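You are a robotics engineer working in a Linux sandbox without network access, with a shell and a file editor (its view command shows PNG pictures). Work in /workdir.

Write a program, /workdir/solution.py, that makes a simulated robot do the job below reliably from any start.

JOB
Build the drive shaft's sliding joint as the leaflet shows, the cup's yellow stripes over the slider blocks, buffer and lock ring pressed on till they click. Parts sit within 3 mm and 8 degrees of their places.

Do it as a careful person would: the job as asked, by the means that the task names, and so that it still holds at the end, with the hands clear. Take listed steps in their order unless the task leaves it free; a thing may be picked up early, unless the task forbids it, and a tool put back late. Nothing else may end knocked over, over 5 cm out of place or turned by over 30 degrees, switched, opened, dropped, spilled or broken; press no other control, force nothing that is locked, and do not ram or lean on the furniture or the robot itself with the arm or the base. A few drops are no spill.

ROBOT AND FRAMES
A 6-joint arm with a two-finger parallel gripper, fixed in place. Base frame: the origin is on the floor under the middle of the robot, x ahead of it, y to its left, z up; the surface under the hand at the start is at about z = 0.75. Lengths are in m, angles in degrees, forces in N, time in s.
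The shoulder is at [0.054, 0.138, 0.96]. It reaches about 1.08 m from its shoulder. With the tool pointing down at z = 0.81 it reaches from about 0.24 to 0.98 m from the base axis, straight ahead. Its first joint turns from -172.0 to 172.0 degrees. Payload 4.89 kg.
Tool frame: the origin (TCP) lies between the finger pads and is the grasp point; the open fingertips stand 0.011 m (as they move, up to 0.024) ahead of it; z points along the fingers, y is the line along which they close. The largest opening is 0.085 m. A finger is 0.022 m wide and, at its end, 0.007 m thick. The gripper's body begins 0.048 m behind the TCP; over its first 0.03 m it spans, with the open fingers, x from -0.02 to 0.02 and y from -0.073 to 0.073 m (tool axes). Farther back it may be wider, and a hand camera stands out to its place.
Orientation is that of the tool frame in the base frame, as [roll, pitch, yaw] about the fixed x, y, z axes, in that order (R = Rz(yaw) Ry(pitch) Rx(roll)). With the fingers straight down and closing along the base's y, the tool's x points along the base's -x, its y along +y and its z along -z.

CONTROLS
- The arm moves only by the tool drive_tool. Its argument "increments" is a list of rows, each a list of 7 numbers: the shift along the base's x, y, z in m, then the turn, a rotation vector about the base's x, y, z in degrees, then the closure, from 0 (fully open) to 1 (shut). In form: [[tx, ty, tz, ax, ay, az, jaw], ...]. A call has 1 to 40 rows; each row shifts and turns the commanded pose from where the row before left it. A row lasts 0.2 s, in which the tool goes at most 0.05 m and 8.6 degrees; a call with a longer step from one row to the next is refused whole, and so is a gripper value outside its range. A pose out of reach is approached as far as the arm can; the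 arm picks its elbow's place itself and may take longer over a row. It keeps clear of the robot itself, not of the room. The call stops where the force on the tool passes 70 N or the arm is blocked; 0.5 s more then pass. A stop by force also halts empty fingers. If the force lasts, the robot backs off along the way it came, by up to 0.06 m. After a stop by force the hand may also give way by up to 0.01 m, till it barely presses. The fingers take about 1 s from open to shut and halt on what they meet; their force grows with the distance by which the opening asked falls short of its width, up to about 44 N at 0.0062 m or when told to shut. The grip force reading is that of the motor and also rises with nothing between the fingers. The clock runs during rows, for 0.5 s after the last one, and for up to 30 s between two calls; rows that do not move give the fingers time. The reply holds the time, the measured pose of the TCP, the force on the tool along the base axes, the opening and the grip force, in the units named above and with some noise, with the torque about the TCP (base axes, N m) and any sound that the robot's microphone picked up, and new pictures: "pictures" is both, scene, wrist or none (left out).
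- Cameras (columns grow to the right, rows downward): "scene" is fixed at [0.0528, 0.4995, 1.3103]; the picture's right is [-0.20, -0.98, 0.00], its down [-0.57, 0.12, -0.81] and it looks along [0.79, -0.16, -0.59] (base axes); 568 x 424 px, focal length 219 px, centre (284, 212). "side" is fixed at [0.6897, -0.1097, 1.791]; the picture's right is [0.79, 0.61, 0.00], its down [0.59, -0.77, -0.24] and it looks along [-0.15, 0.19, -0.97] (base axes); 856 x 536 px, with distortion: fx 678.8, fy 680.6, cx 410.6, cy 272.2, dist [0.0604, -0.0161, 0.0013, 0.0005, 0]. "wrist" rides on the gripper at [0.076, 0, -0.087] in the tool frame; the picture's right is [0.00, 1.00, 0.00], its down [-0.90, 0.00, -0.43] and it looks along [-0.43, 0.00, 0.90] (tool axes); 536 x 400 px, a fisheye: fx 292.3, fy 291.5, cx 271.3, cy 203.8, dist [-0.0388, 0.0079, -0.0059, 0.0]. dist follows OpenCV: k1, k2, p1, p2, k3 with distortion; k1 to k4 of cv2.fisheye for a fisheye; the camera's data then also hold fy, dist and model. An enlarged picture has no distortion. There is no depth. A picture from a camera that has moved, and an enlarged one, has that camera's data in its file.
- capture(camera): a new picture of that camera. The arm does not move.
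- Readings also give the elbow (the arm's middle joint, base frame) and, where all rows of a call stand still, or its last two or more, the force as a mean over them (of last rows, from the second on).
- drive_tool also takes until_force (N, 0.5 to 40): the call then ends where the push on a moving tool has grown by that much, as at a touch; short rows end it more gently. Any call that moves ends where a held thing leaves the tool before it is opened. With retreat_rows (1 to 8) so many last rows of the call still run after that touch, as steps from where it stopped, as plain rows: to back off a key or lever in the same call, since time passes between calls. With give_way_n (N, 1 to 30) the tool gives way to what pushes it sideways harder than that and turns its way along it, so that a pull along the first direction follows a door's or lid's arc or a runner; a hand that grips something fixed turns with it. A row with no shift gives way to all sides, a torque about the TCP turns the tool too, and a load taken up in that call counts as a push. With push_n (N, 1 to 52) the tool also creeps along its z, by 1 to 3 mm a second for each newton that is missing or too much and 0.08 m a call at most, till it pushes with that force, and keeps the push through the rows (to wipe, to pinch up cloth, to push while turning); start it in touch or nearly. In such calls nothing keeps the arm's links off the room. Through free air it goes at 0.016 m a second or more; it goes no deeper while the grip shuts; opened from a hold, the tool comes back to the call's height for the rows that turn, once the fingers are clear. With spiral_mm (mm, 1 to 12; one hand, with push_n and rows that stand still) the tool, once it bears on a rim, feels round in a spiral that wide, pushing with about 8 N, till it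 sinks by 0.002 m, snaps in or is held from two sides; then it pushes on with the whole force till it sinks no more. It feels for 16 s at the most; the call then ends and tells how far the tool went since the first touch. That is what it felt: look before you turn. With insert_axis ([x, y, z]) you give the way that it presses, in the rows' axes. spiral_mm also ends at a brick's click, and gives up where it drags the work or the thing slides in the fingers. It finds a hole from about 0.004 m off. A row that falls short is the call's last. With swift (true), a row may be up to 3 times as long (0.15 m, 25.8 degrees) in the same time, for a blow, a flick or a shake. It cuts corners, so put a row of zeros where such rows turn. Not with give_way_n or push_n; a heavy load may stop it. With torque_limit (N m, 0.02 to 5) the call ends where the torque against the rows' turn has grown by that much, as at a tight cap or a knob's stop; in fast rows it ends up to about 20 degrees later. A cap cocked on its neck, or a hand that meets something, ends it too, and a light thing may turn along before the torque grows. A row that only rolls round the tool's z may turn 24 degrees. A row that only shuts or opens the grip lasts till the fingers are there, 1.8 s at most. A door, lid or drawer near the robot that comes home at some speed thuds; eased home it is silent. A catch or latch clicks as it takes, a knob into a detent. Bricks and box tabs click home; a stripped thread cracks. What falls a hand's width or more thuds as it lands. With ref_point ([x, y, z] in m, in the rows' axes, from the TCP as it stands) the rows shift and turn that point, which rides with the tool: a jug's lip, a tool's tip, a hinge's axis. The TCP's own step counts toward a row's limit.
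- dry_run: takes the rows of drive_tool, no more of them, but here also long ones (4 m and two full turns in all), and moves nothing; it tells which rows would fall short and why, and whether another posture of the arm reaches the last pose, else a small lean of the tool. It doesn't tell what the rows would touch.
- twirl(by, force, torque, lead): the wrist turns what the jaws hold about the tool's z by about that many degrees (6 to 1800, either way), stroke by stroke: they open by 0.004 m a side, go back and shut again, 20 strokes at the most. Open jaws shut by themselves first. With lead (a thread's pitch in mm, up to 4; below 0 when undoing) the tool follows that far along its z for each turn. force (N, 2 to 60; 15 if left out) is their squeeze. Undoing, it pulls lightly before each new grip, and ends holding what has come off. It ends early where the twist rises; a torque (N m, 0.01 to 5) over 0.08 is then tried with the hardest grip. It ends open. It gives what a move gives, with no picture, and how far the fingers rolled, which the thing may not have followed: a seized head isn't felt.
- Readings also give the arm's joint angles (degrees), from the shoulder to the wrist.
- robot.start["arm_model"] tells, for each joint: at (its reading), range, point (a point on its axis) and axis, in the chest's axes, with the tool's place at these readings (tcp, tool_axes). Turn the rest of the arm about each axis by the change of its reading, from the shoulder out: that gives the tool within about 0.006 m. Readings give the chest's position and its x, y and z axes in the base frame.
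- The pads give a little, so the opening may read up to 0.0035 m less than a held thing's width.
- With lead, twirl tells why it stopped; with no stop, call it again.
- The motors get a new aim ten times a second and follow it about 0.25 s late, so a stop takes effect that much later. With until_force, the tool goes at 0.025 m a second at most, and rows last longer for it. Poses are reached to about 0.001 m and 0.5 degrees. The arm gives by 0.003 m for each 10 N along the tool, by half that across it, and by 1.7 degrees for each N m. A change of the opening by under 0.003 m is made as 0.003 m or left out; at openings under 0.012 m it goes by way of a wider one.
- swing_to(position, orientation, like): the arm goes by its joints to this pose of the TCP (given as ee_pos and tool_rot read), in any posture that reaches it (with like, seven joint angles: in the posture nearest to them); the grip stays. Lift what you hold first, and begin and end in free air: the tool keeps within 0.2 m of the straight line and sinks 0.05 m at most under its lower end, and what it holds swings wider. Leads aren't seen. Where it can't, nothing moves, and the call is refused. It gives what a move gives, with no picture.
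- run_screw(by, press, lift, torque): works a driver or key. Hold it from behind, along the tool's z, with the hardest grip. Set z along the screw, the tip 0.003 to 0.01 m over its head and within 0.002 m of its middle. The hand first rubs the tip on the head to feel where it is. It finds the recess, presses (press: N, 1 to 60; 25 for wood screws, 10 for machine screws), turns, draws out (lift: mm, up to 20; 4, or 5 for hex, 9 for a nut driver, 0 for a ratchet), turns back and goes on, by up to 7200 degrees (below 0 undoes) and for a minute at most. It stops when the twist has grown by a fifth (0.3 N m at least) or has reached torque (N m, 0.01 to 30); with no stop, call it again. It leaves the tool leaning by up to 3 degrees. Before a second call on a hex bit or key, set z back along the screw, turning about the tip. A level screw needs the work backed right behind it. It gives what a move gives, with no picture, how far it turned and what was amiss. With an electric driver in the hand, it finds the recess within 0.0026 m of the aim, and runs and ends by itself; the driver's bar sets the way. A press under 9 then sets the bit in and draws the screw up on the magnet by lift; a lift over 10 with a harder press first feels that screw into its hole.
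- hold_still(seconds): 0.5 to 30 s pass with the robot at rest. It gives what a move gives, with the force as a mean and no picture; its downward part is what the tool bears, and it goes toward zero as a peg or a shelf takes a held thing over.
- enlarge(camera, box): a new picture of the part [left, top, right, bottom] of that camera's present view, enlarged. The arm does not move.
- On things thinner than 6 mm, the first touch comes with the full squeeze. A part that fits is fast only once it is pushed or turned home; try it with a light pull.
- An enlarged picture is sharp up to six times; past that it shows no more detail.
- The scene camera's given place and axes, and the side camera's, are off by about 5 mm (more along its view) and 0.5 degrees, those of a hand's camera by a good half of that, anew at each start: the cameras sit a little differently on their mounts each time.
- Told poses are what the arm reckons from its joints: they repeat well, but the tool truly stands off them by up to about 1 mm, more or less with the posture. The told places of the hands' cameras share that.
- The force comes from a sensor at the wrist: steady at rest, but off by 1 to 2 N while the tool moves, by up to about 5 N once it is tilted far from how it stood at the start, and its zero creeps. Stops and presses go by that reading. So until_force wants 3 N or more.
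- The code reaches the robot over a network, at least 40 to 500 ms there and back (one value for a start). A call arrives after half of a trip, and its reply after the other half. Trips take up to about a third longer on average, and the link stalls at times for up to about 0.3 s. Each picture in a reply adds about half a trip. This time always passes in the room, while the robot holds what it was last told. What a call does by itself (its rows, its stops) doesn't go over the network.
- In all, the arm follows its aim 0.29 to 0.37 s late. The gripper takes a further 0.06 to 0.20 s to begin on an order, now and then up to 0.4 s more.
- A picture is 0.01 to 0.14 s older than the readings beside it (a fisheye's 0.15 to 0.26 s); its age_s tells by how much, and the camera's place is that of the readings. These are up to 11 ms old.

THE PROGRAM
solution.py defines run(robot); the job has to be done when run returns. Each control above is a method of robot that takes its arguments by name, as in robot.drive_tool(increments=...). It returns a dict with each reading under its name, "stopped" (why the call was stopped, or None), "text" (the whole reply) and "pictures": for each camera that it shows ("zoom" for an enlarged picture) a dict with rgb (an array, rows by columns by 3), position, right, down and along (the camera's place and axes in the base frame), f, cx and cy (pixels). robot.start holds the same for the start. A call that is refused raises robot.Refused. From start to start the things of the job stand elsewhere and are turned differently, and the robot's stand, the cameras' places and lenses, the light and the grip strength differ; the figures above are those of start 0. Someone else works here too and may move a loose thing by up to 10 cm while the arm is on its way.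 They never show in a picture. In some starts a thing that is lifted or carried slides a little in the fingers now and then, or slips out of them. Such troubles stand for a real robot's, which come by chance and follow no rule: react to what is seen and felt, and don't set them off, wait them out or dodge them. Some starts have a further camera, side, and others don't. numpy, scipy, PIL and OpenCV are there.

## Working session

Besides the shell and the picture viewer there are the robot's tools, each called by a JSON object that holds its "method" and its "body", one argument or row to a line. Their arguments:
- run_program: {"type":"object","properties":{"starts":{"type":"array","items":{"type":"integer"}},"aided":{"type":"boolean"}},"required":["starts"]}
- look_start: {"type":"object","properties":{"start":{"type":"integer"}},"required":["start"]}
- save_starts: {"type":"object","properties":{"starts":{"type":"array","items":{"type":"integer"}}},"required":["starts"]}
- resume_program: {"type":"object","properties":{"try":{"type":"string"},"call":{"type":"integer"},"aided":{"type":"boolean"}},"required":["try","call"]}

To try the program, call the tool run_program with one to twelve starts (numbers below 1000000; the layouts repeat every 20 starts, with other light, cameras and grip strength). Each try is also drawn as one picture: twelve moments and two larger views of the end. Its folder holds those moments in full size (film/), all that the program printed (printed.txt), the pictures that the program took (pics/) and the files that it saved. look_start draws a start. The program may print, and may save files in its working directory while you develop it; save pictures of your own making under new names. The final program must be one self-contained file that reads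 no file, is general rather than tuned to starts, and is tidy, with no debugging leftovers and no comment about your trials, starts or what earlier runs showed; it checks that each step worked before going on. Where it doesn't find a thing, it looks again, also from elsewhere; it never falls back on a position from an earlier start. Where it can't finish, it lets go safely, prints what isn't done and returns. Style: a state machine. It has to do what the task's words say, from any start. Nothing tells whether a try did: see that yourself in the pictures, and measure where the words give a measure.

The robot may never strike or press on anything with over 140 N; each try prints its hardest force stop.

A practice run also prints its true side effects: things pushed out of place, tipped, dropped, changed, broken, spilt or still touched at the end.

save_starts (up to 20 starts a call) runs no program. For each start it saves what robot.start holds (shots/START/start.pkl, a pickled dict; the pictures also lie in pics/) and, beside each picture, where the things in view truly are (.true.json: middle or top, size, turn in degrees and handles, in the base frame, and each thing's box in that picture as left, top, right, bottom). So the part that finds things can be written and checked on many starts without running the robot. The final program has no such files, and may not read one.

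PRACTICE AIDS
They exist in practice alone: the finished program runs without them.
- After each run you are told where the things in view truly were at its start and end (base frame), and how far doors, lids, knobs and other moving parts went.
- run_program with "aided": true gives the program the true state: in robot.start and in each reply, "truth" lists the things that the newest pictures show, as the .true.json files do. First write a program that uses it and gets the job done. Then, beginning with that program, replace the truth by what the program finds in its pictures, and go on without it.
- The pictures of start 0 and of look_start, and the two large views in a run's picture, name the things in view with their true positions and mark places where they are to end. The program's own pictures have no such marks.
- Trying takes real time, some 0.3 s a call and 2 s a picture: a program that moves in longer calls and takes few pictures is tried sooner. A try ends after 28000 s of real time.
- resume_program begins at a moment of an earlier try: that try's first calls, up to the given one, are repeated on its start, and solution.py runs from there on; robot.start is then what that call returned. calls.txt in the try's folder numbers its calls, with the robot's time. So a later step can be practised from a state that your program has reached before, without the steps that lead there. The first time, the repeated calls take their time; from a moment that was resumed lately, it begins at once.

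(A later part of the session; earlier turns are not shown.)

View /tmp/a.png

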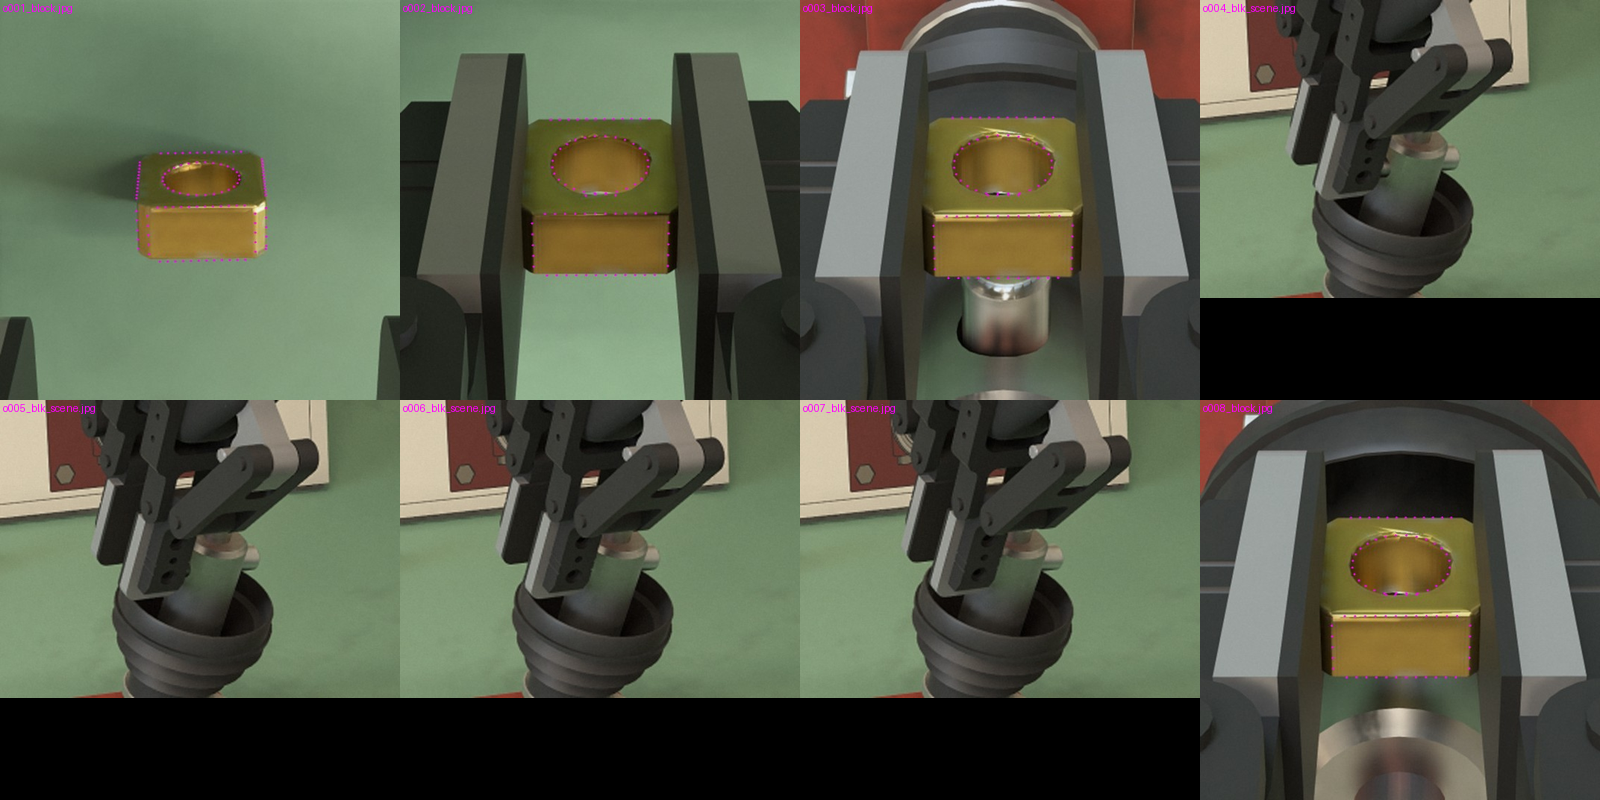

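```bash
cd /workdir; wc -l src/* dev/*; cat src/a_core.py
```

```text
  225 src/a_core.py
  339 src/b_vision.py
   43 dev/dbg.py
    9 dev/e1.py
   24 dev/e2.py
   16 dev/e3.py
   22 dev/e4.py
   26 dev/e5.py
   83 dev/fit.py
    2 dev/last.sh
   18 dev/mont.py
   86 dev/x1.py
   13 dev/x2.py
   42 dev/xc.py
   54 dev/xlib.py
 1002 total
"""Builds the drive shaft's sliding joint as its leaflet shows.

Order: boot, cross pin, two slider blocks, buffer, cup, band, bearing, lock ring.
The hand camera is calibrated on the fixture. Every part is found by its colour, measured by
fitting its edges, measured again in the hand, fitted by feel, and checked in a picture.
Lengths are in metres and angles in radians unless a name says otherwise.
"""
import math

import cv2
import numpy as np
from scipy.spatial.transform import Rotation

MM = 1e-3
DEG = math.pi / 180
EX, EY, EZ = np.eye(3)

# The hand, in the tool frame.
TOOL_DOWN = np.diag([-1.0, 1.0, -1.0])
CAMERA_AT = np.array([76.5, 0.0, -86.6]) * MM
CAMERA_AXES = np.array([[0, 1, 0], [-0.9023, 0, -0.4311], [-0.4311, 0, 0.9023]]).T
FULL_OPENING = 85 * MM
PAD_HALF_WIDTH = 11 * MM
FINGER_THICKNESS = 7 * MM


class Setback(Exception):
    """A step did not go as planned; it may be tried again."""


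class Impasse(Exception):
    """The job cannot be finished."""


# ---------------------------------------------------------------- geometry

def turn(vector):
    return cv2.Rodrigues(np.asarray(vector, float))[0]


def turn_vector(matrix):
    return Rotation.from_matrix(matrix).as_rotvec()


def unit(vector):
    return vector / (np.linalg.norm(vector, axis=-1, keepdims=True) + 1e-12)


def wrap(angle, period=2 * math.pi):
    return (angle + period / 2) % period - period / 2


def heading(vector):
    return math.atan2(vector[1], vector[0])


def level(angle):
    """The horizontal unit vector with this heading."""
    return np.array([math.cos(angle), math.sin(angle), 0.0])


def angle_between(a, b):
    return math.atan2(np.linalg.norm(np.cross(a, b)), np.dot(a, b))


def align(a, b):
    """The least rotation that takes direction a to direction b."""
    return turn(unit(np.cross(a, b)) * angle_between(a, b))


class Pose:
    """A place p and axes R."""

    def __init__(self, p=(0, 0, 0), R=None):
        self.p = np.array(p, float)
        self.R = np.eye(3) if R is None else np.array(R, float)

    def __matmul__(self, other):
        return Pose(self.out(other.p), self.R @ other.R)

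    def inverse(self):
        return Pose(-self.p @ self.R, self.R.T)

    def out(self, points):
        return np.asarray(points) @ self.R.T + self.p

    def into(self, points):
        return (np.asarray(points) - self.p) @ self.R

    def shifted(self, by):
        return Pose(self.p + by, self.R)

    def turned(self, vector, about=None):
        about = self.p if about is None else about
        return Pose(about + turn(vector) @ (self.p - about), turn(vector) @ self.R)


def hand_axes(yaw, pitch=0.0):
    """Fingers down, the camera looking towards yaw; pitch swings the fingers that way."""
    return turn(EZ * yaw) @ turn(-EY * pitch) @ TOOL_DOWN


def hand_yaw(axes):
    return heading(np.cross(axes[:, 1], EZ))


def tip_reach(opening):
    """How far the fingertips stand ahead of the TCP."""
    return MM * np.interp(opening / MM, [0, 10, 20, 28, 42, 52, 60, 70, 85],
                          [24.0, 24.4, 24.1, 23.6, 22.3, 20.6, 18.9, 16.3, 11.0])


# ---------------------------------------------------------------- the arm

class Arm:
    """Moves the tool and keeps track of its commanded and its measured pose."""

    def __init__(self, robot):
        self.robot = robot
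        self.jaw = 0.0
        self.clicks = 0
        self._read(robot.start)
        self.aim = Pose(self.pose.p, self.pose.R)
        model = robot.start["arm_model"]
        points = np.array(model["point"]) + robot.start["chest position"]
        self.pivot = points[0]
        self.side_offset = np.dot(points[5] - points[0], model["axis"][1])
        self.hand_length = points[5][2] - self.pose.p[2]
        self.wrist_length = np.linalg.norm(points[6][:2] - points[5][:2])
        self.stretch = sum(np.linalg.norm(np.cross(points[k + 1] - points[k], model["axis"][1]))
                           for k in (2, 3))

    def _read(self, reply):
        self.reply = reply
        axes = Rotation.from_euler("xyz", reply["tool_rot"], degrees=True).as_matrix()
        self.pose = Pose(reply["ee_pos"], axes)
        self.force = np.array(reply.get("mean force", reply["ft_force"]))
        self.opening = reply["gripper_width"]
        self.clicks += "click" in reply["text"].lower()

    def _base_turn(self, wrist):
        offset = wrist[:2] - self.pivot[:2]
        return heading(offset) - math.asin(min(1, self.side_offset / np.linalg.norm(offset)))

    def _wrist_yaw(self, pose):
        """The hand's yaw, unwrapped so that it lies within the last joint's range."""
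        base = self._base_turn(pose.p - self.hand_length * pose.R[:, 2])
        return base + wrap(hand_yaw(pose.R) - base), base

    def reach_margin(self, pose):
        """By how much the arm could stretch beyond this pose; below zero it is out of reach."""
        yaw, base = self._wrist_yaw(pose)
        if abs(yaw - base) > 160 * DEG:
            return -1.0
        link = unit(np.cross(pose.R[:, 2], level(base + math.pi / 2)))
        wrist = pose.p - self.hand_length * pose.R[:, 2] - self.wrist_length * link - self.pivot
        span = math.hypot(np.dot(wrist, level(base)), wrist[2])
        return min(self.stretch - 10 * MM - span, span - 0.18)

    def drive(self, poses, settle=0, **options):
        """One row for each pose. Tells whether the call was stopped."""
        rows, last = [], self.aim
        for pose in poses:
            rows.append([*(pose.p - last.p), *(turn_vector(pose.R @ last.R.T) / DEG), self.jaw])
            last = pose
        rows += [[0.0] * 6 + [self.jaw]] * settle
        rows = np.array(rows, float).tolist()
        for first in range(0, len(rows), 40):
            self._read(self.robot.drive_tool(increments=rows[first:first + 40], **options))
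            if self.reply["stopped"]:
                kept = np.allclose(last.R, self.aim.R, atol=1e-6)
                self.aim = Pose(self.pose.p, last.R if kept else self.pose.R)
                return True
        self.aim = last
        return False

    def line(self, start, goal, step=40 * MM, swing=8 * DEG):
        """Poses from start to goal, turning the way that the last joint allows."""
        yaw0, yaw1 = self._wrist_yaw(start)[0], self._wrist_yaw(goal)[0]
        lean0 = turn(-EZ * yaw0) @ start.R
        lean = turn_vector(turn(-EZ * yaw1) @ goal.R @ lean0.T)
        count = max(1, math.ceil(np.linalg.norm(goal.p - start.p) / step - 1e-6),
                    math.ceil(math.hypot(yaw1 - yaw0, np.linalg.norm(lean)) / swing))
        return [Pose(start.p + t * (goal.p - start.p),
                     turn(EZ * (yaw0 + t * (yaw1 - yaw0))) @ turn(t * lean) @ lean0)
                for t in np.arange(1, count + 1) / count]

    def move(self, *goals, step=40 * MM, settle=2):
        """A move through free air."""
        poses = [self.aim]
        for goal in goals:
            poses += self.line(poses[-1], goal, step)
        if self.drive(poses[1:], settle):
            raise Setback("the arm was stopped: " + self.reply["stopped"])
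        if settle and angle_between(self.pose.R[:, 2], self.aim.R[:, 2]) > 0.8 * DEG:
            self.aim = Pose(self.aim.p, self.pose.R)

    def place(self, goal, step=20 * MM):
        """A move through free air, corrected in the whole millimetres that the arm follows."""
        self.move(goal, step=step)
        for _ in range(3):
            error = (goal.p - self.pose.p) / MM
            steps = np.where(np.abs(error) > 0.56, np.round(error), 0) * MM
            if not steps.any():
                break
            self.drive([self.aim.shifted(steps)], settle=2)

    def shift(self, by, step=20 * MM, settle=2):
        """A straight move, also in touch with things. Tells whether it was stopped."""
        return self.drive(self.line(self.aim, self.aim.shifted(by), step), settle)

    def feel(self, by, force, step=2 * MM):
        """A straight move that ends at a touch. Tells whether it touched."""
        return self.drive(self.line(self.aim, self.aim.shifted(by), step), until_force=force)

    def grip(self, opening):
        """Drives the fingers to this opening."""
        self.jaw = float(np.clip(1 - opening / FULL_OPENING, 0, 1))
        self.drive([], settle=3)

    def rest(self):
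        """Stands still; gives the mean force."""
        self._read(self.robot.hold_still(seconds=0.5))
        return self.force
```

```bash
cd /workdir; cat src/b_vision.py
```

```text
# ---------------------------------------------------------------- pictures

class View:
    """A picture with its camera: pinhole, or fisheye for the hand camera's whole view."""

    def __init__(self, picture, tool=None, mount=np.zeros(6)):
        self.rgb = picture["rgb"]
        self.size = np.array(self.rgb.shape[1::-1])
        self.focal = np.array([picture["f"], picture.get("fy") or picture["f"]])
        self.centre = np.array([picture["cx"], picture["cy"]])
        self.fisheye = picture["dist"] if picture.get("model") == "fisheye" else None
        axes = np.stack([picture["right"], picture["down"], picture["along"]], 1)
        self.told = Pose(picture["position"], Rotation.from_matrix(axes).as_matrix())
        if tool is not None:
            self.tool = Pose(tool.p, self.told.R @ Rotation.from_matrix(CAMERA_AXES.T).as_matrix())
            self.told.p = self.tool.out(CAMERA_AT)
        self.remount(mount)
        self.tone = cv2.GaussianBlur(16 * np.sqrt(self.rgb.astype(np.float32) + 4), (0, 0), 0.9)

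    def remount(self, mount):
        self.camera = self.told @ Pose(mount[:3], turn(mount[3:]))

    def project(self, points):
        local = self.camera.into(points)
        if self.fisheye is None:
            return self.centre + self.focal * local[..., :2] / np.maximum(local[..., 2:], 1e-3)
        radius = np.linalg.norm(local[..., :2], axis=-1, keepdims=True) + 1e-9
        angle = np.minimum(np.arctan2(radius, local[..., 2:]), 1.4)
        bent = angle * (1 + sum(k * angle ** (2 * n + 2) for n, k in enumerate(self.fisheye)))
        return self.centre + self.focal * local[..., :2] / radius * bent

    def shows(self, pixels, margin=3):
        return np.all((pixels > margin) & (pixels < self.size - 1 - margin), axis=-1)

    def sample(self, image, pixels):
        pixels = np.asarray(pixels, np.float32) - 0.5
        return cv2.remap(image, pixels[..., 0], pixels[..., 1], cv2.INTER_LINEAR,
                         borderMode=cv2.BORDER_REPLICATE)

    def pixel_size(self, point):
        return self.camera.into(point)[2] / self.focal[0]


class Eye:
    """The hand camera, with the error of its mount once that is known."""

    def __init__(self, arm):
        self.arm = arm
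        self.mount = np.zeros(6)
        self.lens = arm.robot.start["pictures"]["wrist"]

    def whole(self):
        picture = self.arm.robot.capture(camera="wrist")["pictures"]["wrist"]
        return View(picture, self.arm.pose, self.mount)

    def zoom(self, point, span):
        """An enlarged picture that covers about span around the point."""
        axes = self.arm.pose.R @ CAMERA_AXES
        lens = dict(self.lens, right=axes[:, 0], down=axes[:, 1], along=axes[:, 2])
        view = View(lens, self.arm.pose, self.mount)
        half = max(42, span / 2 / np.linalg.norm(point - view.camera.p) * view.focal[0])
        half = min(half, view.size[1] / 2 - 1)
        middle = np.clip(view.project(point), half, view.size - half)
        box = [int(k) for k in (*(middle - half), *(middle + half))]
        picture = self.arm.robot.enlarge(camera="wrist", box=box)["pictures"]["zoom"]
        return View(picture, self.arm.pose, self.mount)


def viewpoint(target, yaw, pitch, distance, above=0.0):
    """The tool pose that shows target at this distance, that angle above the picture's middle."""
    axes = hand_axes(yaw, pitch)
    sight = axes @ CAMERA_AXES @ [0, -math.sin(above), math.cos(above)]
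    return Pose(target - distance * sight - axes @ CAMERA_AT, axes)


# ---------------------------------------------------------------- shapes

def curve(function, count, first=0.0, last=2 * math.pi):
    """Points along a parametric curve, with their tangents: an array [count, 2, 3]."""
    t = first + (last - first) * (np.arange(count) + 0.5) / count
    points = function(t)
    return np.stack([points, unit(function(t + 1e-4) - points)], 1)


def circle(radius, z):
    count = int(np.clip(radius / MM * 4, 28, 64))
    return curve(lambda a: np.stack([radius * np.cos(a), radius * np.sin(a), z + 0 * a], 1), count)


def segment(a, b, count=10):
    a, b = np.array(a, float), np.array(b, float)
    return curve(lambda t: a + t[:, None] * (b - a), count, 0.06, 0.94)


class Round:
    """A turned part, z along its axis. Outlines and rims are (radius, z) in millimetres."""

    def __init__(self, outside, bore, rims, walls=()):
        self.outside = np.array(outside, float) * MM
        self.bore = np.array(bore or [(-1, 0)], float) * MM
        self.rims = np.concatenate([circle(r * MM, z * MM) for r, z in rims])
        self.walls = np.array(walls, float) * MM
        self.radius = self.outside[:, 0].max()
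        self.bottom, self.top = self.outside[0, 1], self.outside[-1, 1]
        self.middle = EZ * (self.bottom + self.top) / 2
        self.span = math.hypot(2 * self.radius, self.top - self.bottom)

    def contains(self, points):
        r, z = np.hypot(points[..., 0], points[..., 1]), points[..., 2]
        skin = 0.05 * MM
        return ((z > self.bottom + skin) & (z < self.top - skin)
                & (r < np.interp(z, self.outside[:, 1], self.outside[:, 0]) - skin)
                & (r > np.interp(z, self.bore[:, 1], self.bore[:, 0]) + skin))

    def edges(self, eye):
        found = [self.rims]
        for radius, low, high in self.walls:
            spread = math.acos(min(1, radius / (math.hypot(eye[0], eye[1]) + 1e-9)))
            for sign in (-1, 1) if spread > 0.3 else ():
                foot = radius * level(heading(eye) + sign * spread)
                count = int(np.clip((high - low) / MM / 1.5, 4, 20))
                found.append(segment(foot + EZ * low, foot + EZ * high, count))
        return np.concatenate(found)


class Block:
    """A slider block about its middle, z along its bore."""
    half, depth, bevel, bore = 8.5 * MM, 4 * MM, 1.5 * MM, 5.2 * MM
    middle, span, radius = np.zeros(3), 26 * MM, 9.5 * MM

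    def __init__(self):
        found = [circle(self.bore, z) for z in (-self.depth, self.depth)]
        flat = self.half - self.bevel
        for quarter in range(4):
            side = Pose(R=turn(EZ * quarter * math.pi / 2))
            for sign in (-1, 1):
                found.append(segment(*side.out([[self.half, -flat, sign * self.depth],
                                                [self.half, flat, sign * self.depth]]), 12))
                found.append(segment(*side.out([[self.half, sign * flat, -self.depth],
                                                [self.half, sign * flat, self.depth]]), 5))
        self.lines = np.concatenate(found)

    def contains(self, points):
        x, y, z = np.abs(np.moveaxis(points, -1, 0)) + 0.05 * MM
        return ((np.maximum(x, y) < self.half) & (x + y < 2 * self.half - self.bevel)
                & (z < self.depth) & (np.hypot(x, y) > self.bore + 0.15 * MM))

    def edges(self, eye):
        return self.lines


class Plate:
    """The fixture's red plate, by the edges that stand out against the bench."""
    half = np.array([45.0, 62.0]) * MM
    height = 7 * MM
    middle, span = np.zeros(3), 155 * MM

    def contains(self, points):
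        x, y, z = np.abs(points[..., 0]), np.abs(points[..., 1]), points[..., 2]
        return (x < 26 * MM) & (y < 32 * MM) & (z < 38 * MM)

    def edges(self, eye):
        found = []
        for across, along in ((0, 1), (1, 0)):
            for sign in (-1, 1):
                ends = np.zeros((2, 3))
                ends[:, across] = sign * (self.half[across] - 0.1 * MM)
                ends[:, along] = -self.half[along], self.half[along]
                ends[:, 2] = 1.0 * MM if sign * eye[across] > self.half[across] else self.height - 0.2 * MM
                found.append(segment(*ends, 18))
        return np.concatenate(found)


class Fingers:
    """The two fingers in the tool frame, as far as they hide things."""

    def __init__(self, opening):
        self.opening = opening

    def contains(self, points):
        x, y, z = np.abs(points[..., 0]), np.abs(points[..., 1]), points[..., 2]
        return ((x < PAD_HALF_WIDTH + 0.7 * MM) & (y > self.opening / 2 - 0.3 * MM)
                & (y < self.opening / 2 + 16 * MM) & (z < tip_reach(self.opening) + 0.7 * MM))


HOLE_HEIGHT, HOLE_RADIUS, SHAFT_RADIUS = 121 * MM, 5.2 * MM, 12 * MM


class Shaft(Round):
    """The shaft in the fixture's frame, with the mouths of its cross hole."""

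    def __init__(self):
        super().__init__([(18, 51), (18, 55), (12, 55.1), (12, 131), (10, 133), (5, 133.01),
                          (5, 139), (4, 140)], None, [(4, 140), (5, 139), (10, 133), (12, 131)])
        self.middle, self.span = EZ * 130 * MM, 36 * MM
        for sign in (-1, 1):
            def mouth(a):
                x = HOLE_RADIUS * np.cos(a)
                return np.stack([x, sign * np.sqrt(SHAFT_RADIUS ** 2 - x ** 2),
                                 HOLE_HEIGHT + HOLE_RADIUS * np.sin(a)], 1)
            self.rims = np.concatenate([self.rims, curve(mouth, 24)])


PLATE, SHAFT, BLOCK = Plate(), Shaft(), Block()
BOOT = Round([(15, 0), (15, 8), (22, 20), (29.9, 38), (29.9, 40), (28.2, 40.5), (28.2, 49)],
             [(12.5, 0), (12.5, 8), (23, 41), (26.6, 41.1), (26.6, 49)],
             [(28.2, 49), (29.9, 39.5), (23, 41), (12.5, 0)])
PIN = Round([(4, -20), (5, -19), (5, 19), (4, 20)], None,
            [(4, -20), (5, -19), (5, 19), (4, 20)], [(5, -19, 19)])
BUFFER = Round([(10, 0), (10, 10.3), (8.5, 11.8)], None,
               [(10, 0), (10, 10.3), (8.5, 11.8)], [(10, 0, 10.3)])
CUP = Round([(26, 0), (26, 51), (23, 54), (13, 54.01), (13, 57), (10, 57.01), (10, 69), (8, 69.5),
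             (8, 78.8), (6.8, 80)], None,
            [(26, 0), (26, 51), (23, 54), (13, 57), (10, 69), (8, 78.8), (6.8, 80)], [(26, 0, 51)])
BAND = Round([(30.5, 0), (30.5, 8.7)], [(29.3, 0), (29.3, 8.7)], [(30.5, 8.7), (29.3, 8.7)])
BEARING = Round([(21, 0), (21, 12)], [(10.2, 0), (10.2, 11.4), (10.8, 12)],
                [(21, 11.7), (18.85, 12), (13.1, 12), (10.8, 12)])
RING = Round([(14, 0), (14, 4)], [(8.2, 0), (8.2, 3.4), (8.8, 4)], [(13.85, 4), (8.8, 4), (14, 0)])


# ---------------------------------------------------------------- edge fitting

def visible_edges(view, shape, pose, screens=()):
    """The shape's edge samples that neither it nor the screens, (shape, pose) pairs, hide."""
    edges = shape.edges(pose.into(view.camera.p))
    points = pose.out(edges[:, 0])
    steps = np.concatenate([np.arange(0.3, 12, 0.4), np.arange(12, 110, 1.2)]) * MM
    rays = points[:, None] + unit(view.camera.p - points)[:, None] * steps[:, None]
    shown = view.shows(view.project(points))
    for screen, where in [(shape, pose), *screens]:
        shown &= ~screen.contains(where.into(rays)).any(1)
    return edges[shown]


def outline(view, edges, pose):
    """Where the edge samples lie in the picture, and their normals there."""
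    pixels = view.project(pose.out(edges[:, 0]))
    along = unit(view.project(pose.out(edges[:, 0] + 1e-4 * edges[:, 1])) - pixels)
    return pixels, along[:, ::-1] * [-1, 1]


def find_edges(view, pixels, normals, reach):
    """The picture's edge next to each sample, within reach pixels, and how clear it is (0 to 1)."""
    offsets = np.arange(-reach - 1, reach + 1.01, 0.5)
    across = pixels[:, None] + normals[:, None] * offsets[:, None]
    along = normals[:, None, ::-1] * [-1, 1]
    profile = sum(view.sample(view.tone, across + k * along) for k in (-3, -1, 1, 3)) / 4
    slope, offsets = np.linalg.norm(profile[:, 2:] - profile[:, :-2], axis=2), offsets[2:-2]
    before, here, after = slope[:, :-2], slope[:, 1:-1], slope[:, 2:]
    merit = np.sqrt(here) * (here >= before) * (here > after) * np.exp(-(offsets / reach) ** 2)
    pick = np.arange(len(pixels)), merit.argmax(1)
    a, b, c = before[pick], here[pick], after[pick]
    clarity = np.clip((b - 2.5) / 5, 0, 1) * (merit[pick] > 0)
    offset = offsets[pick[1]] + 0.25 * (a - c) / np.minimum(a - 2 * b + c, -1e-6)
    return pixels + normals * np.where(clarity > 0, offset, 0)[:, None], clarity


def adjust(scene, count, reaches):
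    """Fits count unknowns, each a priori 0 +- 1, to the edges in pictures.

    scene(x) lists (view, shape, pose, screens). Gives x and, for each entry, the share of its
    edge samples that lie on an edge of the picture.
    """
    x = np.zeros(count)
    for reach in reaches:
        targets = []
        for view, shape, pose, screens in scene(x):
            edges = visible_edges(view, shape, pose, screens)
            if len(edges) < 8:
                targets.append(None)
                continue
            pixels, normals = outline(view, edges, pose)
            targets.append((edges[:, 0], normals, *find_edges(view, pixels, normals, reach)))
        if not any(targets):
            return x, [0.0] * len(targets)

        def misses(values):
            return [((view.project(pose.out(target[0])) - target[2]) * target[1]).sum(1)
                    for (view, _, pose, _), target in zip(scene(values), targets) if target]

        trust = np.concatenate([t[3] * min(1.0, 40 / len(t[3])) for t in targets if t])
        miss = np.concatenate(misses(x))
        slopes = np.stack([np.concatenate(misses(x + 1e-3 * e)) - miss for e in np.eye(count)], 1) / 1e-3
        change = np.zeros(count)
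        for _ in range(6):
            weight = trust / (1 + ((miss + slopes @ change) / max(0.7, reach / 4)) ** 2)
            change = -np.linalg.solve(slopes.T @ (slopes * weight[:, None]) + np.eye(count),
                                      slopes.T @ (weight * miss) + x)
        x = x + change
    left = iter(misses(x))
    return x, [float(np.mean((np.abs(next(left)) < 1.5) & (t[3] > 0.2))) if t else 0.0 for t in targets]


def best_shifts(view, shape, pose, screens, reach):
    """Slides the outline over the picture. Gives the best overlap and its shift in pixels."""
    edges = visible_edges(view, shape, pose, screens)
    if len(edges) < 8:
        return 0.0, np.zeros(2)
    pixels, normals = outline(view, edges[::1 + len(edges) // 130], pose)
    if not hasattr(view, "steepness"):
        dy, dx = np.gradient(cv2.GaussianBlur(view.tone, (0, 0), 1.3), axis=(0, 1))
        view.steepness = np.stack([(dx * dx).sum(2), (2 * dx * dy).sum(2), (dy * dy).sum(2)], -1)
    grid = np.arange(-reach, reach + 0.1, max(2.0, reach / 22))
    shifts = np.stack(np.meshgrid(grid, grid), -1).reshape(-1, 2)
    tensor = view.sample(view.steepness, pixels[:, None] + shifts)
    mix = np.stack([normals[:, 0] ** 2, normals[:, 0] * normals[:, 1], normals[:, 1] ** 2], 1)
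    across = np.maximum(np.einsum("nsk,nk->ns", tensor, mix), 0)
    total = tensor[..., 0] + tensor[..., 2] + 1e-6
    score = ((across / total) ** 3 * np.sqrt(across) / (np.sqrt(across) + 2.5)).mean(0)
    return float(score.max()), shifts[score.argmax()]


def fit_pose(views, shape, guesses, spread, axes=np.eye(3), search=0.0, screens=()):
    """The pose that best explains the views, and the share of edges that it explains.

    spread says how far the guesses may be off: three shifts along the axes, three turns about
    them. With search, the outline is first slid that far over the first view.
    """
    spread = np.asarray(spread, float)
    view, ranked = views[0], []
    for guess in guesses:
        score = 0.0
        if search:
            middle = guess.out(shape.middle)
            score, shift = best_shifts(view, shape, guess, screens, search / view.pixel_size(middle))
            ways = axes * spread[:3]
            effect = (view.project(middle + 1e-3 * ways.T) - view.project(middle)).T / 1e-3
            guess = guess.shifted(ways @ np.linalg.pinv(effect) @ shift)
        ranked.append((score, guess))
    results = []
    for _, guess in sorted(ranked, key=lambda pair: -pair[0])[:3]:
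        def moved(x):
            change = x * spread
            return guess.turned(axes @ change[3:], guess.out(shape.middle)).shifted(axes @ change[:3])
        x, shares = adjust(lambda x: [(v, shape, moved(x), screens) for v in views], 6, (7, 5, 3, 2, 2))
        results.append((moved(x), float(np.mean(shares))))
    return max(results, key=lambda result: result[1])
```

```bash
cd /workdir; cat dev/dbg.py; echo ------; cat dev/xc.py; echo ------; cat dev/x1.py; echo -----; cat dev/x2.py; cat dev/mont.py; cat dev/last.sh; ls runs
```

```text
# ---- development tail
import pickle as _pk, time as _time
np.set_printoptions(precision=2,suppress=True,linewidth=200)
_L=open('log.txt','w'); _N=[0]; _A=[None]; _CALLS=[0]
def log(*a):
    print('[%d]'%_CALLS[0],*a,file=_L,flush=True)
def overlay(view,items,name):
    im=view.rgb.copy()
    for shape,pose,screens in items:
        e=visible_edges(view,shape,pose,screens)
        for u in view.project(pose.out(e[:,0]))-0.5: cv2.circle(im,(int(u[0]*16),int(u[1]*16)),14,(255,0,255),-1,cv2.LINE_AA,4)
    _N[0]+=1; fn='o%03d_%s'%(_N[0],name)
    cv2.imwrite(fn+'.jpg',im[...,::-1],[1,90]); return fn
def shape_name(s): return next((k for k,v in globals().items() if v is s),'x').lower()
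_fit_pose=fit_pose
def fit_pose(views,shape,guesses,spread,axes=np.eye(3),search=0.0,screens=()):
    pose,q=_fit_pose(views,shape,guesses,spread,axes,search,screens)
    for v in views: fn=overlay(v,[(shape,pose,screens)],shape_name(shape))
    log(' fit',fn,'q %.2f'%q,'p',pose.p*1000,'moved',(pose.p-guesses[0].p)@axes*1000,'rot',turn_vector(pose.R@guesses[0].R.T)@axes/DEG)
    return pose,q
def state(tag):
    a=_A[0]; r=a.reply
    extra=[l for l in r['text'].split('\n') if l.split(':')[0] not in('time_s','ee_pos','tool_rot','ft_force','torque','gripper_width','gripper_force','joint angles','elbow','chest position','chest axes','mean force',"joints allow a turn about the tool's z of")]
    log(tag,'p',a.pose.p*1000,'aim-p',(a.aim.p-a.pose.p)*1000,'r',r['tool_rot'],'F',a.force,'w %.1f'%(a.opening*1000),'g',r['gripper_force'],' | '.join(extra)[:260])
def snap(name,P,span=0.12,cams=('scene','side')):
    a=_A[0]
    for c in cams:
        if c not in a.robot.start['pictures']: continue
        v=View(a.robot.start['pictures'][c]); u=v.project(np.array(P)); h=span/2/v.pixel_size(np.array(P))
        box=[int(k) for k in (*np.maximum(u-h,0),*np.minimum(u+h,v.size))]
        try: r=a.robot.enlarge(camera=c,box=box)
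        except Exception as e: log('snap',e); continue
        _N[0]+=1; cv2.imwrite('o%03d_%s_%s.jpg'%(_N[0],name,c),r['pictures']['zoom']['rgb'][...,::-1],[1,90])
        if r.get('truth'): log('truth',c,[(t['name'][-6:],t['centre'],t['yaw'],t['tilt']) for t in r['truth'] if np.linalg.norm(np.array(t['centre'])-P)<0.08])
class Counted:
    def __init__(s,r): s._r=r
    def __getattr__(s,k):
        f=getattr(s._r,k)
        if not callable(f) or k=='Refused': return f
        def g(*a,**kw):
            _CALLS[0]+=1; return f(*a,**kw)
        return g
------
def grasp_pose(point,yaw,pitch,opening,low):
    axes=hand_axes(yaw,pitch)
    qx=np.clip(pitch/(35*DEG)*PAD_HALF_WIDTH,-9*MM,9*MM)
    z=low+(PAD_HALF_WIDTH-abs(qx))*abs(math.sin(pitch))
    return Pose(np.array([point[0],point[1],z])-axes@[qx,0,tip_reach(opening)],axes)
def transit(arm,goal,z=0.99):
    a=arm.aim
    arm.move(Pose([*a.p[:2],max(z,a.p[2])],a.R),Pose([*goal.p[:2],max(z,goal.p[2])],goal.R),goal,settle=3)
ON_TABLE=[3*MM,3*MM,.3*MM,.001,.001,.001]
def in_hand(arm,eye,shape,held,spread=(1.5*MM,.3*MM,1.5*MM,.01,.05,.01)):
    g=arm.pose@held
    v=eye.zoom(g.out(shape.middle),shape.span+.015)
    pose,q=fit_pose([v],shape,[v.tool@held],spread,v.tool.R,4*MM,[(Fingers(arm.opening),v.tool)])
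    return v.tool.inverse()@pose
def pick(arm,eye,shape,guess,hand,width,squeeze,spread=ON_TABLE,guesses=None):
    """hand(pose)->tool pose"""
    arm.jaw=1-min(.085,width+.016)/.085
    transit(arm,hand(guess).shifted(EZ*.06))
    v=eye.zoom(guess.out(shape.middle),shape.span+.025)
    pose,q=fit_pose([v],shape,guesses or [guess],spread,search=6*MM)
    goal=hand(pose)
    arm.place(goal.shifted(EZ*.03))
    t=arm.feel(goal.p-arm.pose.p,6,step=5*MM); arm.rest(); state('down')
    arm.grip(width-squeeze); state('shut')
    held=arm.pose.inverse()@pose
    arm.shift(EZ*.04,settle=3); state('lifted')
    return in_hand(arm,eye,shape,held)
def truth(robot,name,i=0):
    t=[t for t in robot.start['truth'] if t['name']==name][i]
    return t
def resume(robot,jaw):
    class R:
        def __getattr__(s,k): return getattr(robot,k)
    r=R(); st=_pk.load(open('/workdir/shots/0/start.pkl','rb')); r.start=st
    r=Counted(r); arm=_A[0]=Arm(r); arm.jaw=jaw; arm.rest(); arm.aim=Pose(arm.pose.p,arm.pose.R); eye=Eye(arm)
    eye.mount=np.array([0.00044169653024064837, 0.0004217957705204186, -0.002502858370953492, -0.00013289360675097014, -0.0033553525570473646, 0.005415234916173217])
    return arm,eye,Pose([0.58009,0.07993,0.74997])
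def block_axes(yaw): return np.stack([np.cross(EZ,level(yaw)),EZ,level(yaw)],1)
def pick_block(arm,eye,c,yaw):
    def hand(P):
        d=P.R[:,2]; return grasp_pose(P.p-d*.005,heading(d),0,.017,P.p[2]-.0065)
    return pick(arm,eye,BLOCK,Pose([*c,.7585],block_axes(yaw*DEG)),hand,.017,.01,[3*MM,3*MM,.3*MM,.002,.002,.1])
------
def calibrate(arm,eye,F):
    views=[]
    yaw0=heading(F.R[:,0])
    for yaw,pitch,dist,above in [(0,0,.2,20),(0,25,.2,0),(-90,25,.2,0),(-90,0,.15,0),(0,0,.15,0),(90,0,.15,0),(90,25,.2,0)]:
        arm.move(viewpoint(F.out(EZ*0.125),yaw0+yaw*DEG,pitch*DEG,dist,above*DEG),settle=3)
        views.append((eye.zoom(F.out(EZ*.03),.2),eye.zoom(F.out(EZ*.128),.06)))
    sp=np.array([.01,.01,1e-5,.05,.004,.004,.004,.006,.006,.006]); base=np.r_[F.p,yaw0,np.zeros(6)]
    def scene(x,both):
        y=base+x*sp; P=Pose(y[:3],turn(EZ*y[3]))
        for a,b in views: a.remount(y[4:]); b.remount(y[4:])
        return [(a,PLATE,P,[(SHAFT,P)]) for a,b in views]+([(b,SHAFT,P,()) for a,b in views] if both else [])
    x,s=adjust(lambda x:scene(x,0),10,(22,14,8,5,3)); base=base+x*sp; log('plate',base*1000,np.array(s))
    arm.grip(0.004)
    arm.move(Pose([*base[:2],base[2]+.139+.024+.006],hand_axes(yaw0)))
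    arm.feel(-EZ*.012,3,step=1*MM); arm.rest(); state('touch')
    base[2]=arm.pose.p[2]-tip_reach(arm.opening)-0.139
    arm.shift(EZ*.02)
    x,s=adjust(lambda x:scene(x,1),10,(7,5,3,2,2)); base=y=base+x*sp; log('both',y*1000,np.array(s))
    sp[2]=1e-3
    x,s=adjust(lambda x:scene(x,1),10,(5,3,2,2)); log('freez',(base+x*sp)*1000,np.array(s))
    eye.mount=y[4:]
    return Pose(y[:3],turn(EZ*y[3]))
def grasp_pose(point,yaw,pitch,opening,low):
    axes=hand_axes(yaw,pitch)
    qx=np.clip(pitch/(35*DEG)*PAD_HALF_WIDTH,-9*MM,9*MM)
    z=low+(PAD_HALF_WIDTH-abs(qx))*abs(math.sin(pitch))
    return Pose(np.array([point[0],point[1],z])-axes@[qx,0,tip_reach(opening)],axes)
def transit(arm,goal,z=0.99):
    a=arm.aim
    arm.move(Pose([*a.p[:2],max(z,a.p[2])],a.R),Pose([*goal.p[:2],max(z,goal.p[2])],goal.R),goal,settle=3)
ON_TABLE=[3*MM,3*MM,.3*MM,.001,.001,.001]
def in_hand(arm,eye,shape,held,spread=(1.5*MM,.3*MM,1.5*MM,.01,.05,.01)):
    g=arm.pose@held
    v=eye.zoom(g.out(shape.middle),shape.span+.015)
    pose,q=fit_pose([v],shape,[v.tool@held],spread,v.tool.R,4*MM,[(Fingers(arm.opening),v.tool)])
    return v.tool.inverse()@pose
def pick(arm,eye,shape,guess,hand,width,squeeze,spread=ON_TABLE,guesses=None):
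    """hand(pose)->tool pose"""
    arm.jaw=1-min(.085,width+.016)/.085
    transit(arm,hand(guess).shifted(EZ*.06))
    v=eye.zoom(guess.out(shape.middle),shape.span+.025)
    pose,q=fit_pose([v],shape,guesses or [guess],spread,search=6*MM)
    goal=hand(pose)
    arm.place(goal.shifted(EZ*.03))
    t=arm.feel(goal.p-arm.pose.p,6,step=5*MM); arm.rest(); state('down')
    arm.grip(width-squeeze); state('shut')
    held=arm.pose.inverse()@pose
    arm.shift(EZ*.04,settle=3); state('lifted')
    return in_hand(arm,eye,shape,held)
def truth(robot,name,i=0):
    t=[t for t in robot.start['truth'] if t['name']==name][i]
    return t
def run(robot):
    robot=Counted(robot)
    arm=_A[0]=Arm(robot); eye=Eye(arm)
    pin=truth(robot,'cross pin')
    F=calibrate(arm,eye,Pose([pin['centre'][0]+.05,pin['centre'][1]-.276,.7505]))
    log('F',repr(F.p.tolist()),repr(eye.mount.tolist()))
    Z=.75
    t=truth(robot,'rubber boot')
    held=pick(arm,eye,BOOT,Pose([*t['centre'][:2],Z]),lambda P:grasp_pose(P.p,0,0,.058,Z+.034),.060,.004)
    tool=lambda z: Pose(F.out(EZ*z)-hand_axes(0)@held.p,hand_axes(0))
    transit(arm,tool(.15),1.0); held=in_hand(arm,eye,BOOT,held); arm.place(tool(.143))
    for i in range(3):
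        t=arm.feel(-EZ*(.02 if i<2 else .06),6,step=4*MM); state('boot down')
        if t: break
    arm.rest(); state('rest'); log('boot z',F.into((arm.pose@held).p)*1000)
    arm.grip(.076); arm.shift(EZ*.08); snap('boot',F.out(EZ*.1))
    t=truth(robot,'cross pin')
    P0=Pose(t['centre'],align(EZ,-EY))
    def pinhand(P):
        d=P.R[:,2]; return grasp_pose(P.p-d*(.02+.011-.0075),heading(d),0,.01,P.p[2]-.005)
    held=pick(arm,eye,PIN,P0,pinhand,.010,.01,[3*MM,3*MM,.5*MM,.005,.005,.1])
    log('held',repr(held.p.tolist()),repr(held.R.tolist()))
    ax=hand_axes(-90*DEG)
    tool=lambda y,z: Pose(F.out([0,y,z])-ax@held.p,ax)
    transit(arm,tool(.036,.12)); held=in_hand(arm,eye,PIN,held)
    log('held',repr(held.p.tolist()),repr(held.R.tolist()))
    arm.place(tool(.035,.12)); arm.rest(); state('pre'); log('pin at',F.into((arm.pose@held).p)*1000,(arm.pose@held).R[:,2])
    snap('pin',F.out(EZ*.12))
    for i in range(9):
        t=arm.feel(-EY*(.002 if i<4 else .0054),6,step=1*MM); arm.rest(); state('pin in'); log('pin at',F.into((arm.pose@held).p)*1000)
        if t: break
    snap('pin',F.out(EZ*.12))
    if not t:
        arm.grip(.02); arm.shift(EZ*.04); snap('pin',F.out(EZ*.12))
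-----
def run(robot):
    arm,eye,F=resume(robot,1-20/85)
    held=pick_block(arm,eye,(.638,.255),17)
    log('held',repr(held.p.tolist()),repr(held.R.tolist()))
    part=lambda y,z: Pose(F.out([0,y,z]),block_axes(-90*DEG))
    transit(arm,part(.03,.121)@held.inverse()); held=in_hand(arm,eye,BLOCK,held)
    log('held',repr(held.p.tolist()),repr(held.R.tolist()))
    arm.place(part(.027,.1225)@held.inverse()); arm.rest(); state('pre'); log('at',F.into((arm.pose@held).p)*1000)
    snap('blk',F.out(EZ*.12),cams=['scene'])
    for i in range(3):
        t=arm.feel(-EY*.002,6,step=1*MM); arm.rest(); state('in'); log('at',F.into((arm.pose@held).p)*1000)
        snap('blk',F.out(EZ*.12),cams=['scene'])
    in_hand(arm,eye,BLOCK,held)
import sys
from PIL import Image, ImageDraw
# mont.py out cols [rot] [w=NNN] files...
out=sys.argv[1]; cols=int(sys.argv[2]); fs=sys.argv[3:]
rot=False; w=None
while fs[0]=='rot' or fs[0].startswith('w='):
    if fs[0]=='rot': rot=True
    else: w=int(fs[0][2:])
    fs=fs[1:]
ims=[Image.open(f).convert('RGB') for f in fs]
if rot: ims=[i.rotate(180) for i in ims]
if w: ims=[i.resize((w,int(i.size[1]*w/i.size[0])),Image.LANCZOS) for i in ims]
W=max(i.size[0] for i in ims);H=max(i.size[1] for i in ims)
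m=Image.new('RGB',(W*cols,H*((len(ims)+cols-1)//cols)))
d=ImageDraw.Draw(m)
for j,i in enumerate(ims):
    m.paste(i,((j%cols)*W,(j//cols)*H)); d.text(((j%cols)*W+3,(j//cols)*H+2),'/'.join(fs[j].split('/')[-2:])[-40:],fill=(255,0,255))
m.save(out)
#!/bin/bash
ls -d /workdir/runs/*/ | sort -V | tail -1
001_start0
003_start0
004_start0
005_start0
005_start9
006_start0
007_start0
008_start0
009_start0
010_start0
```

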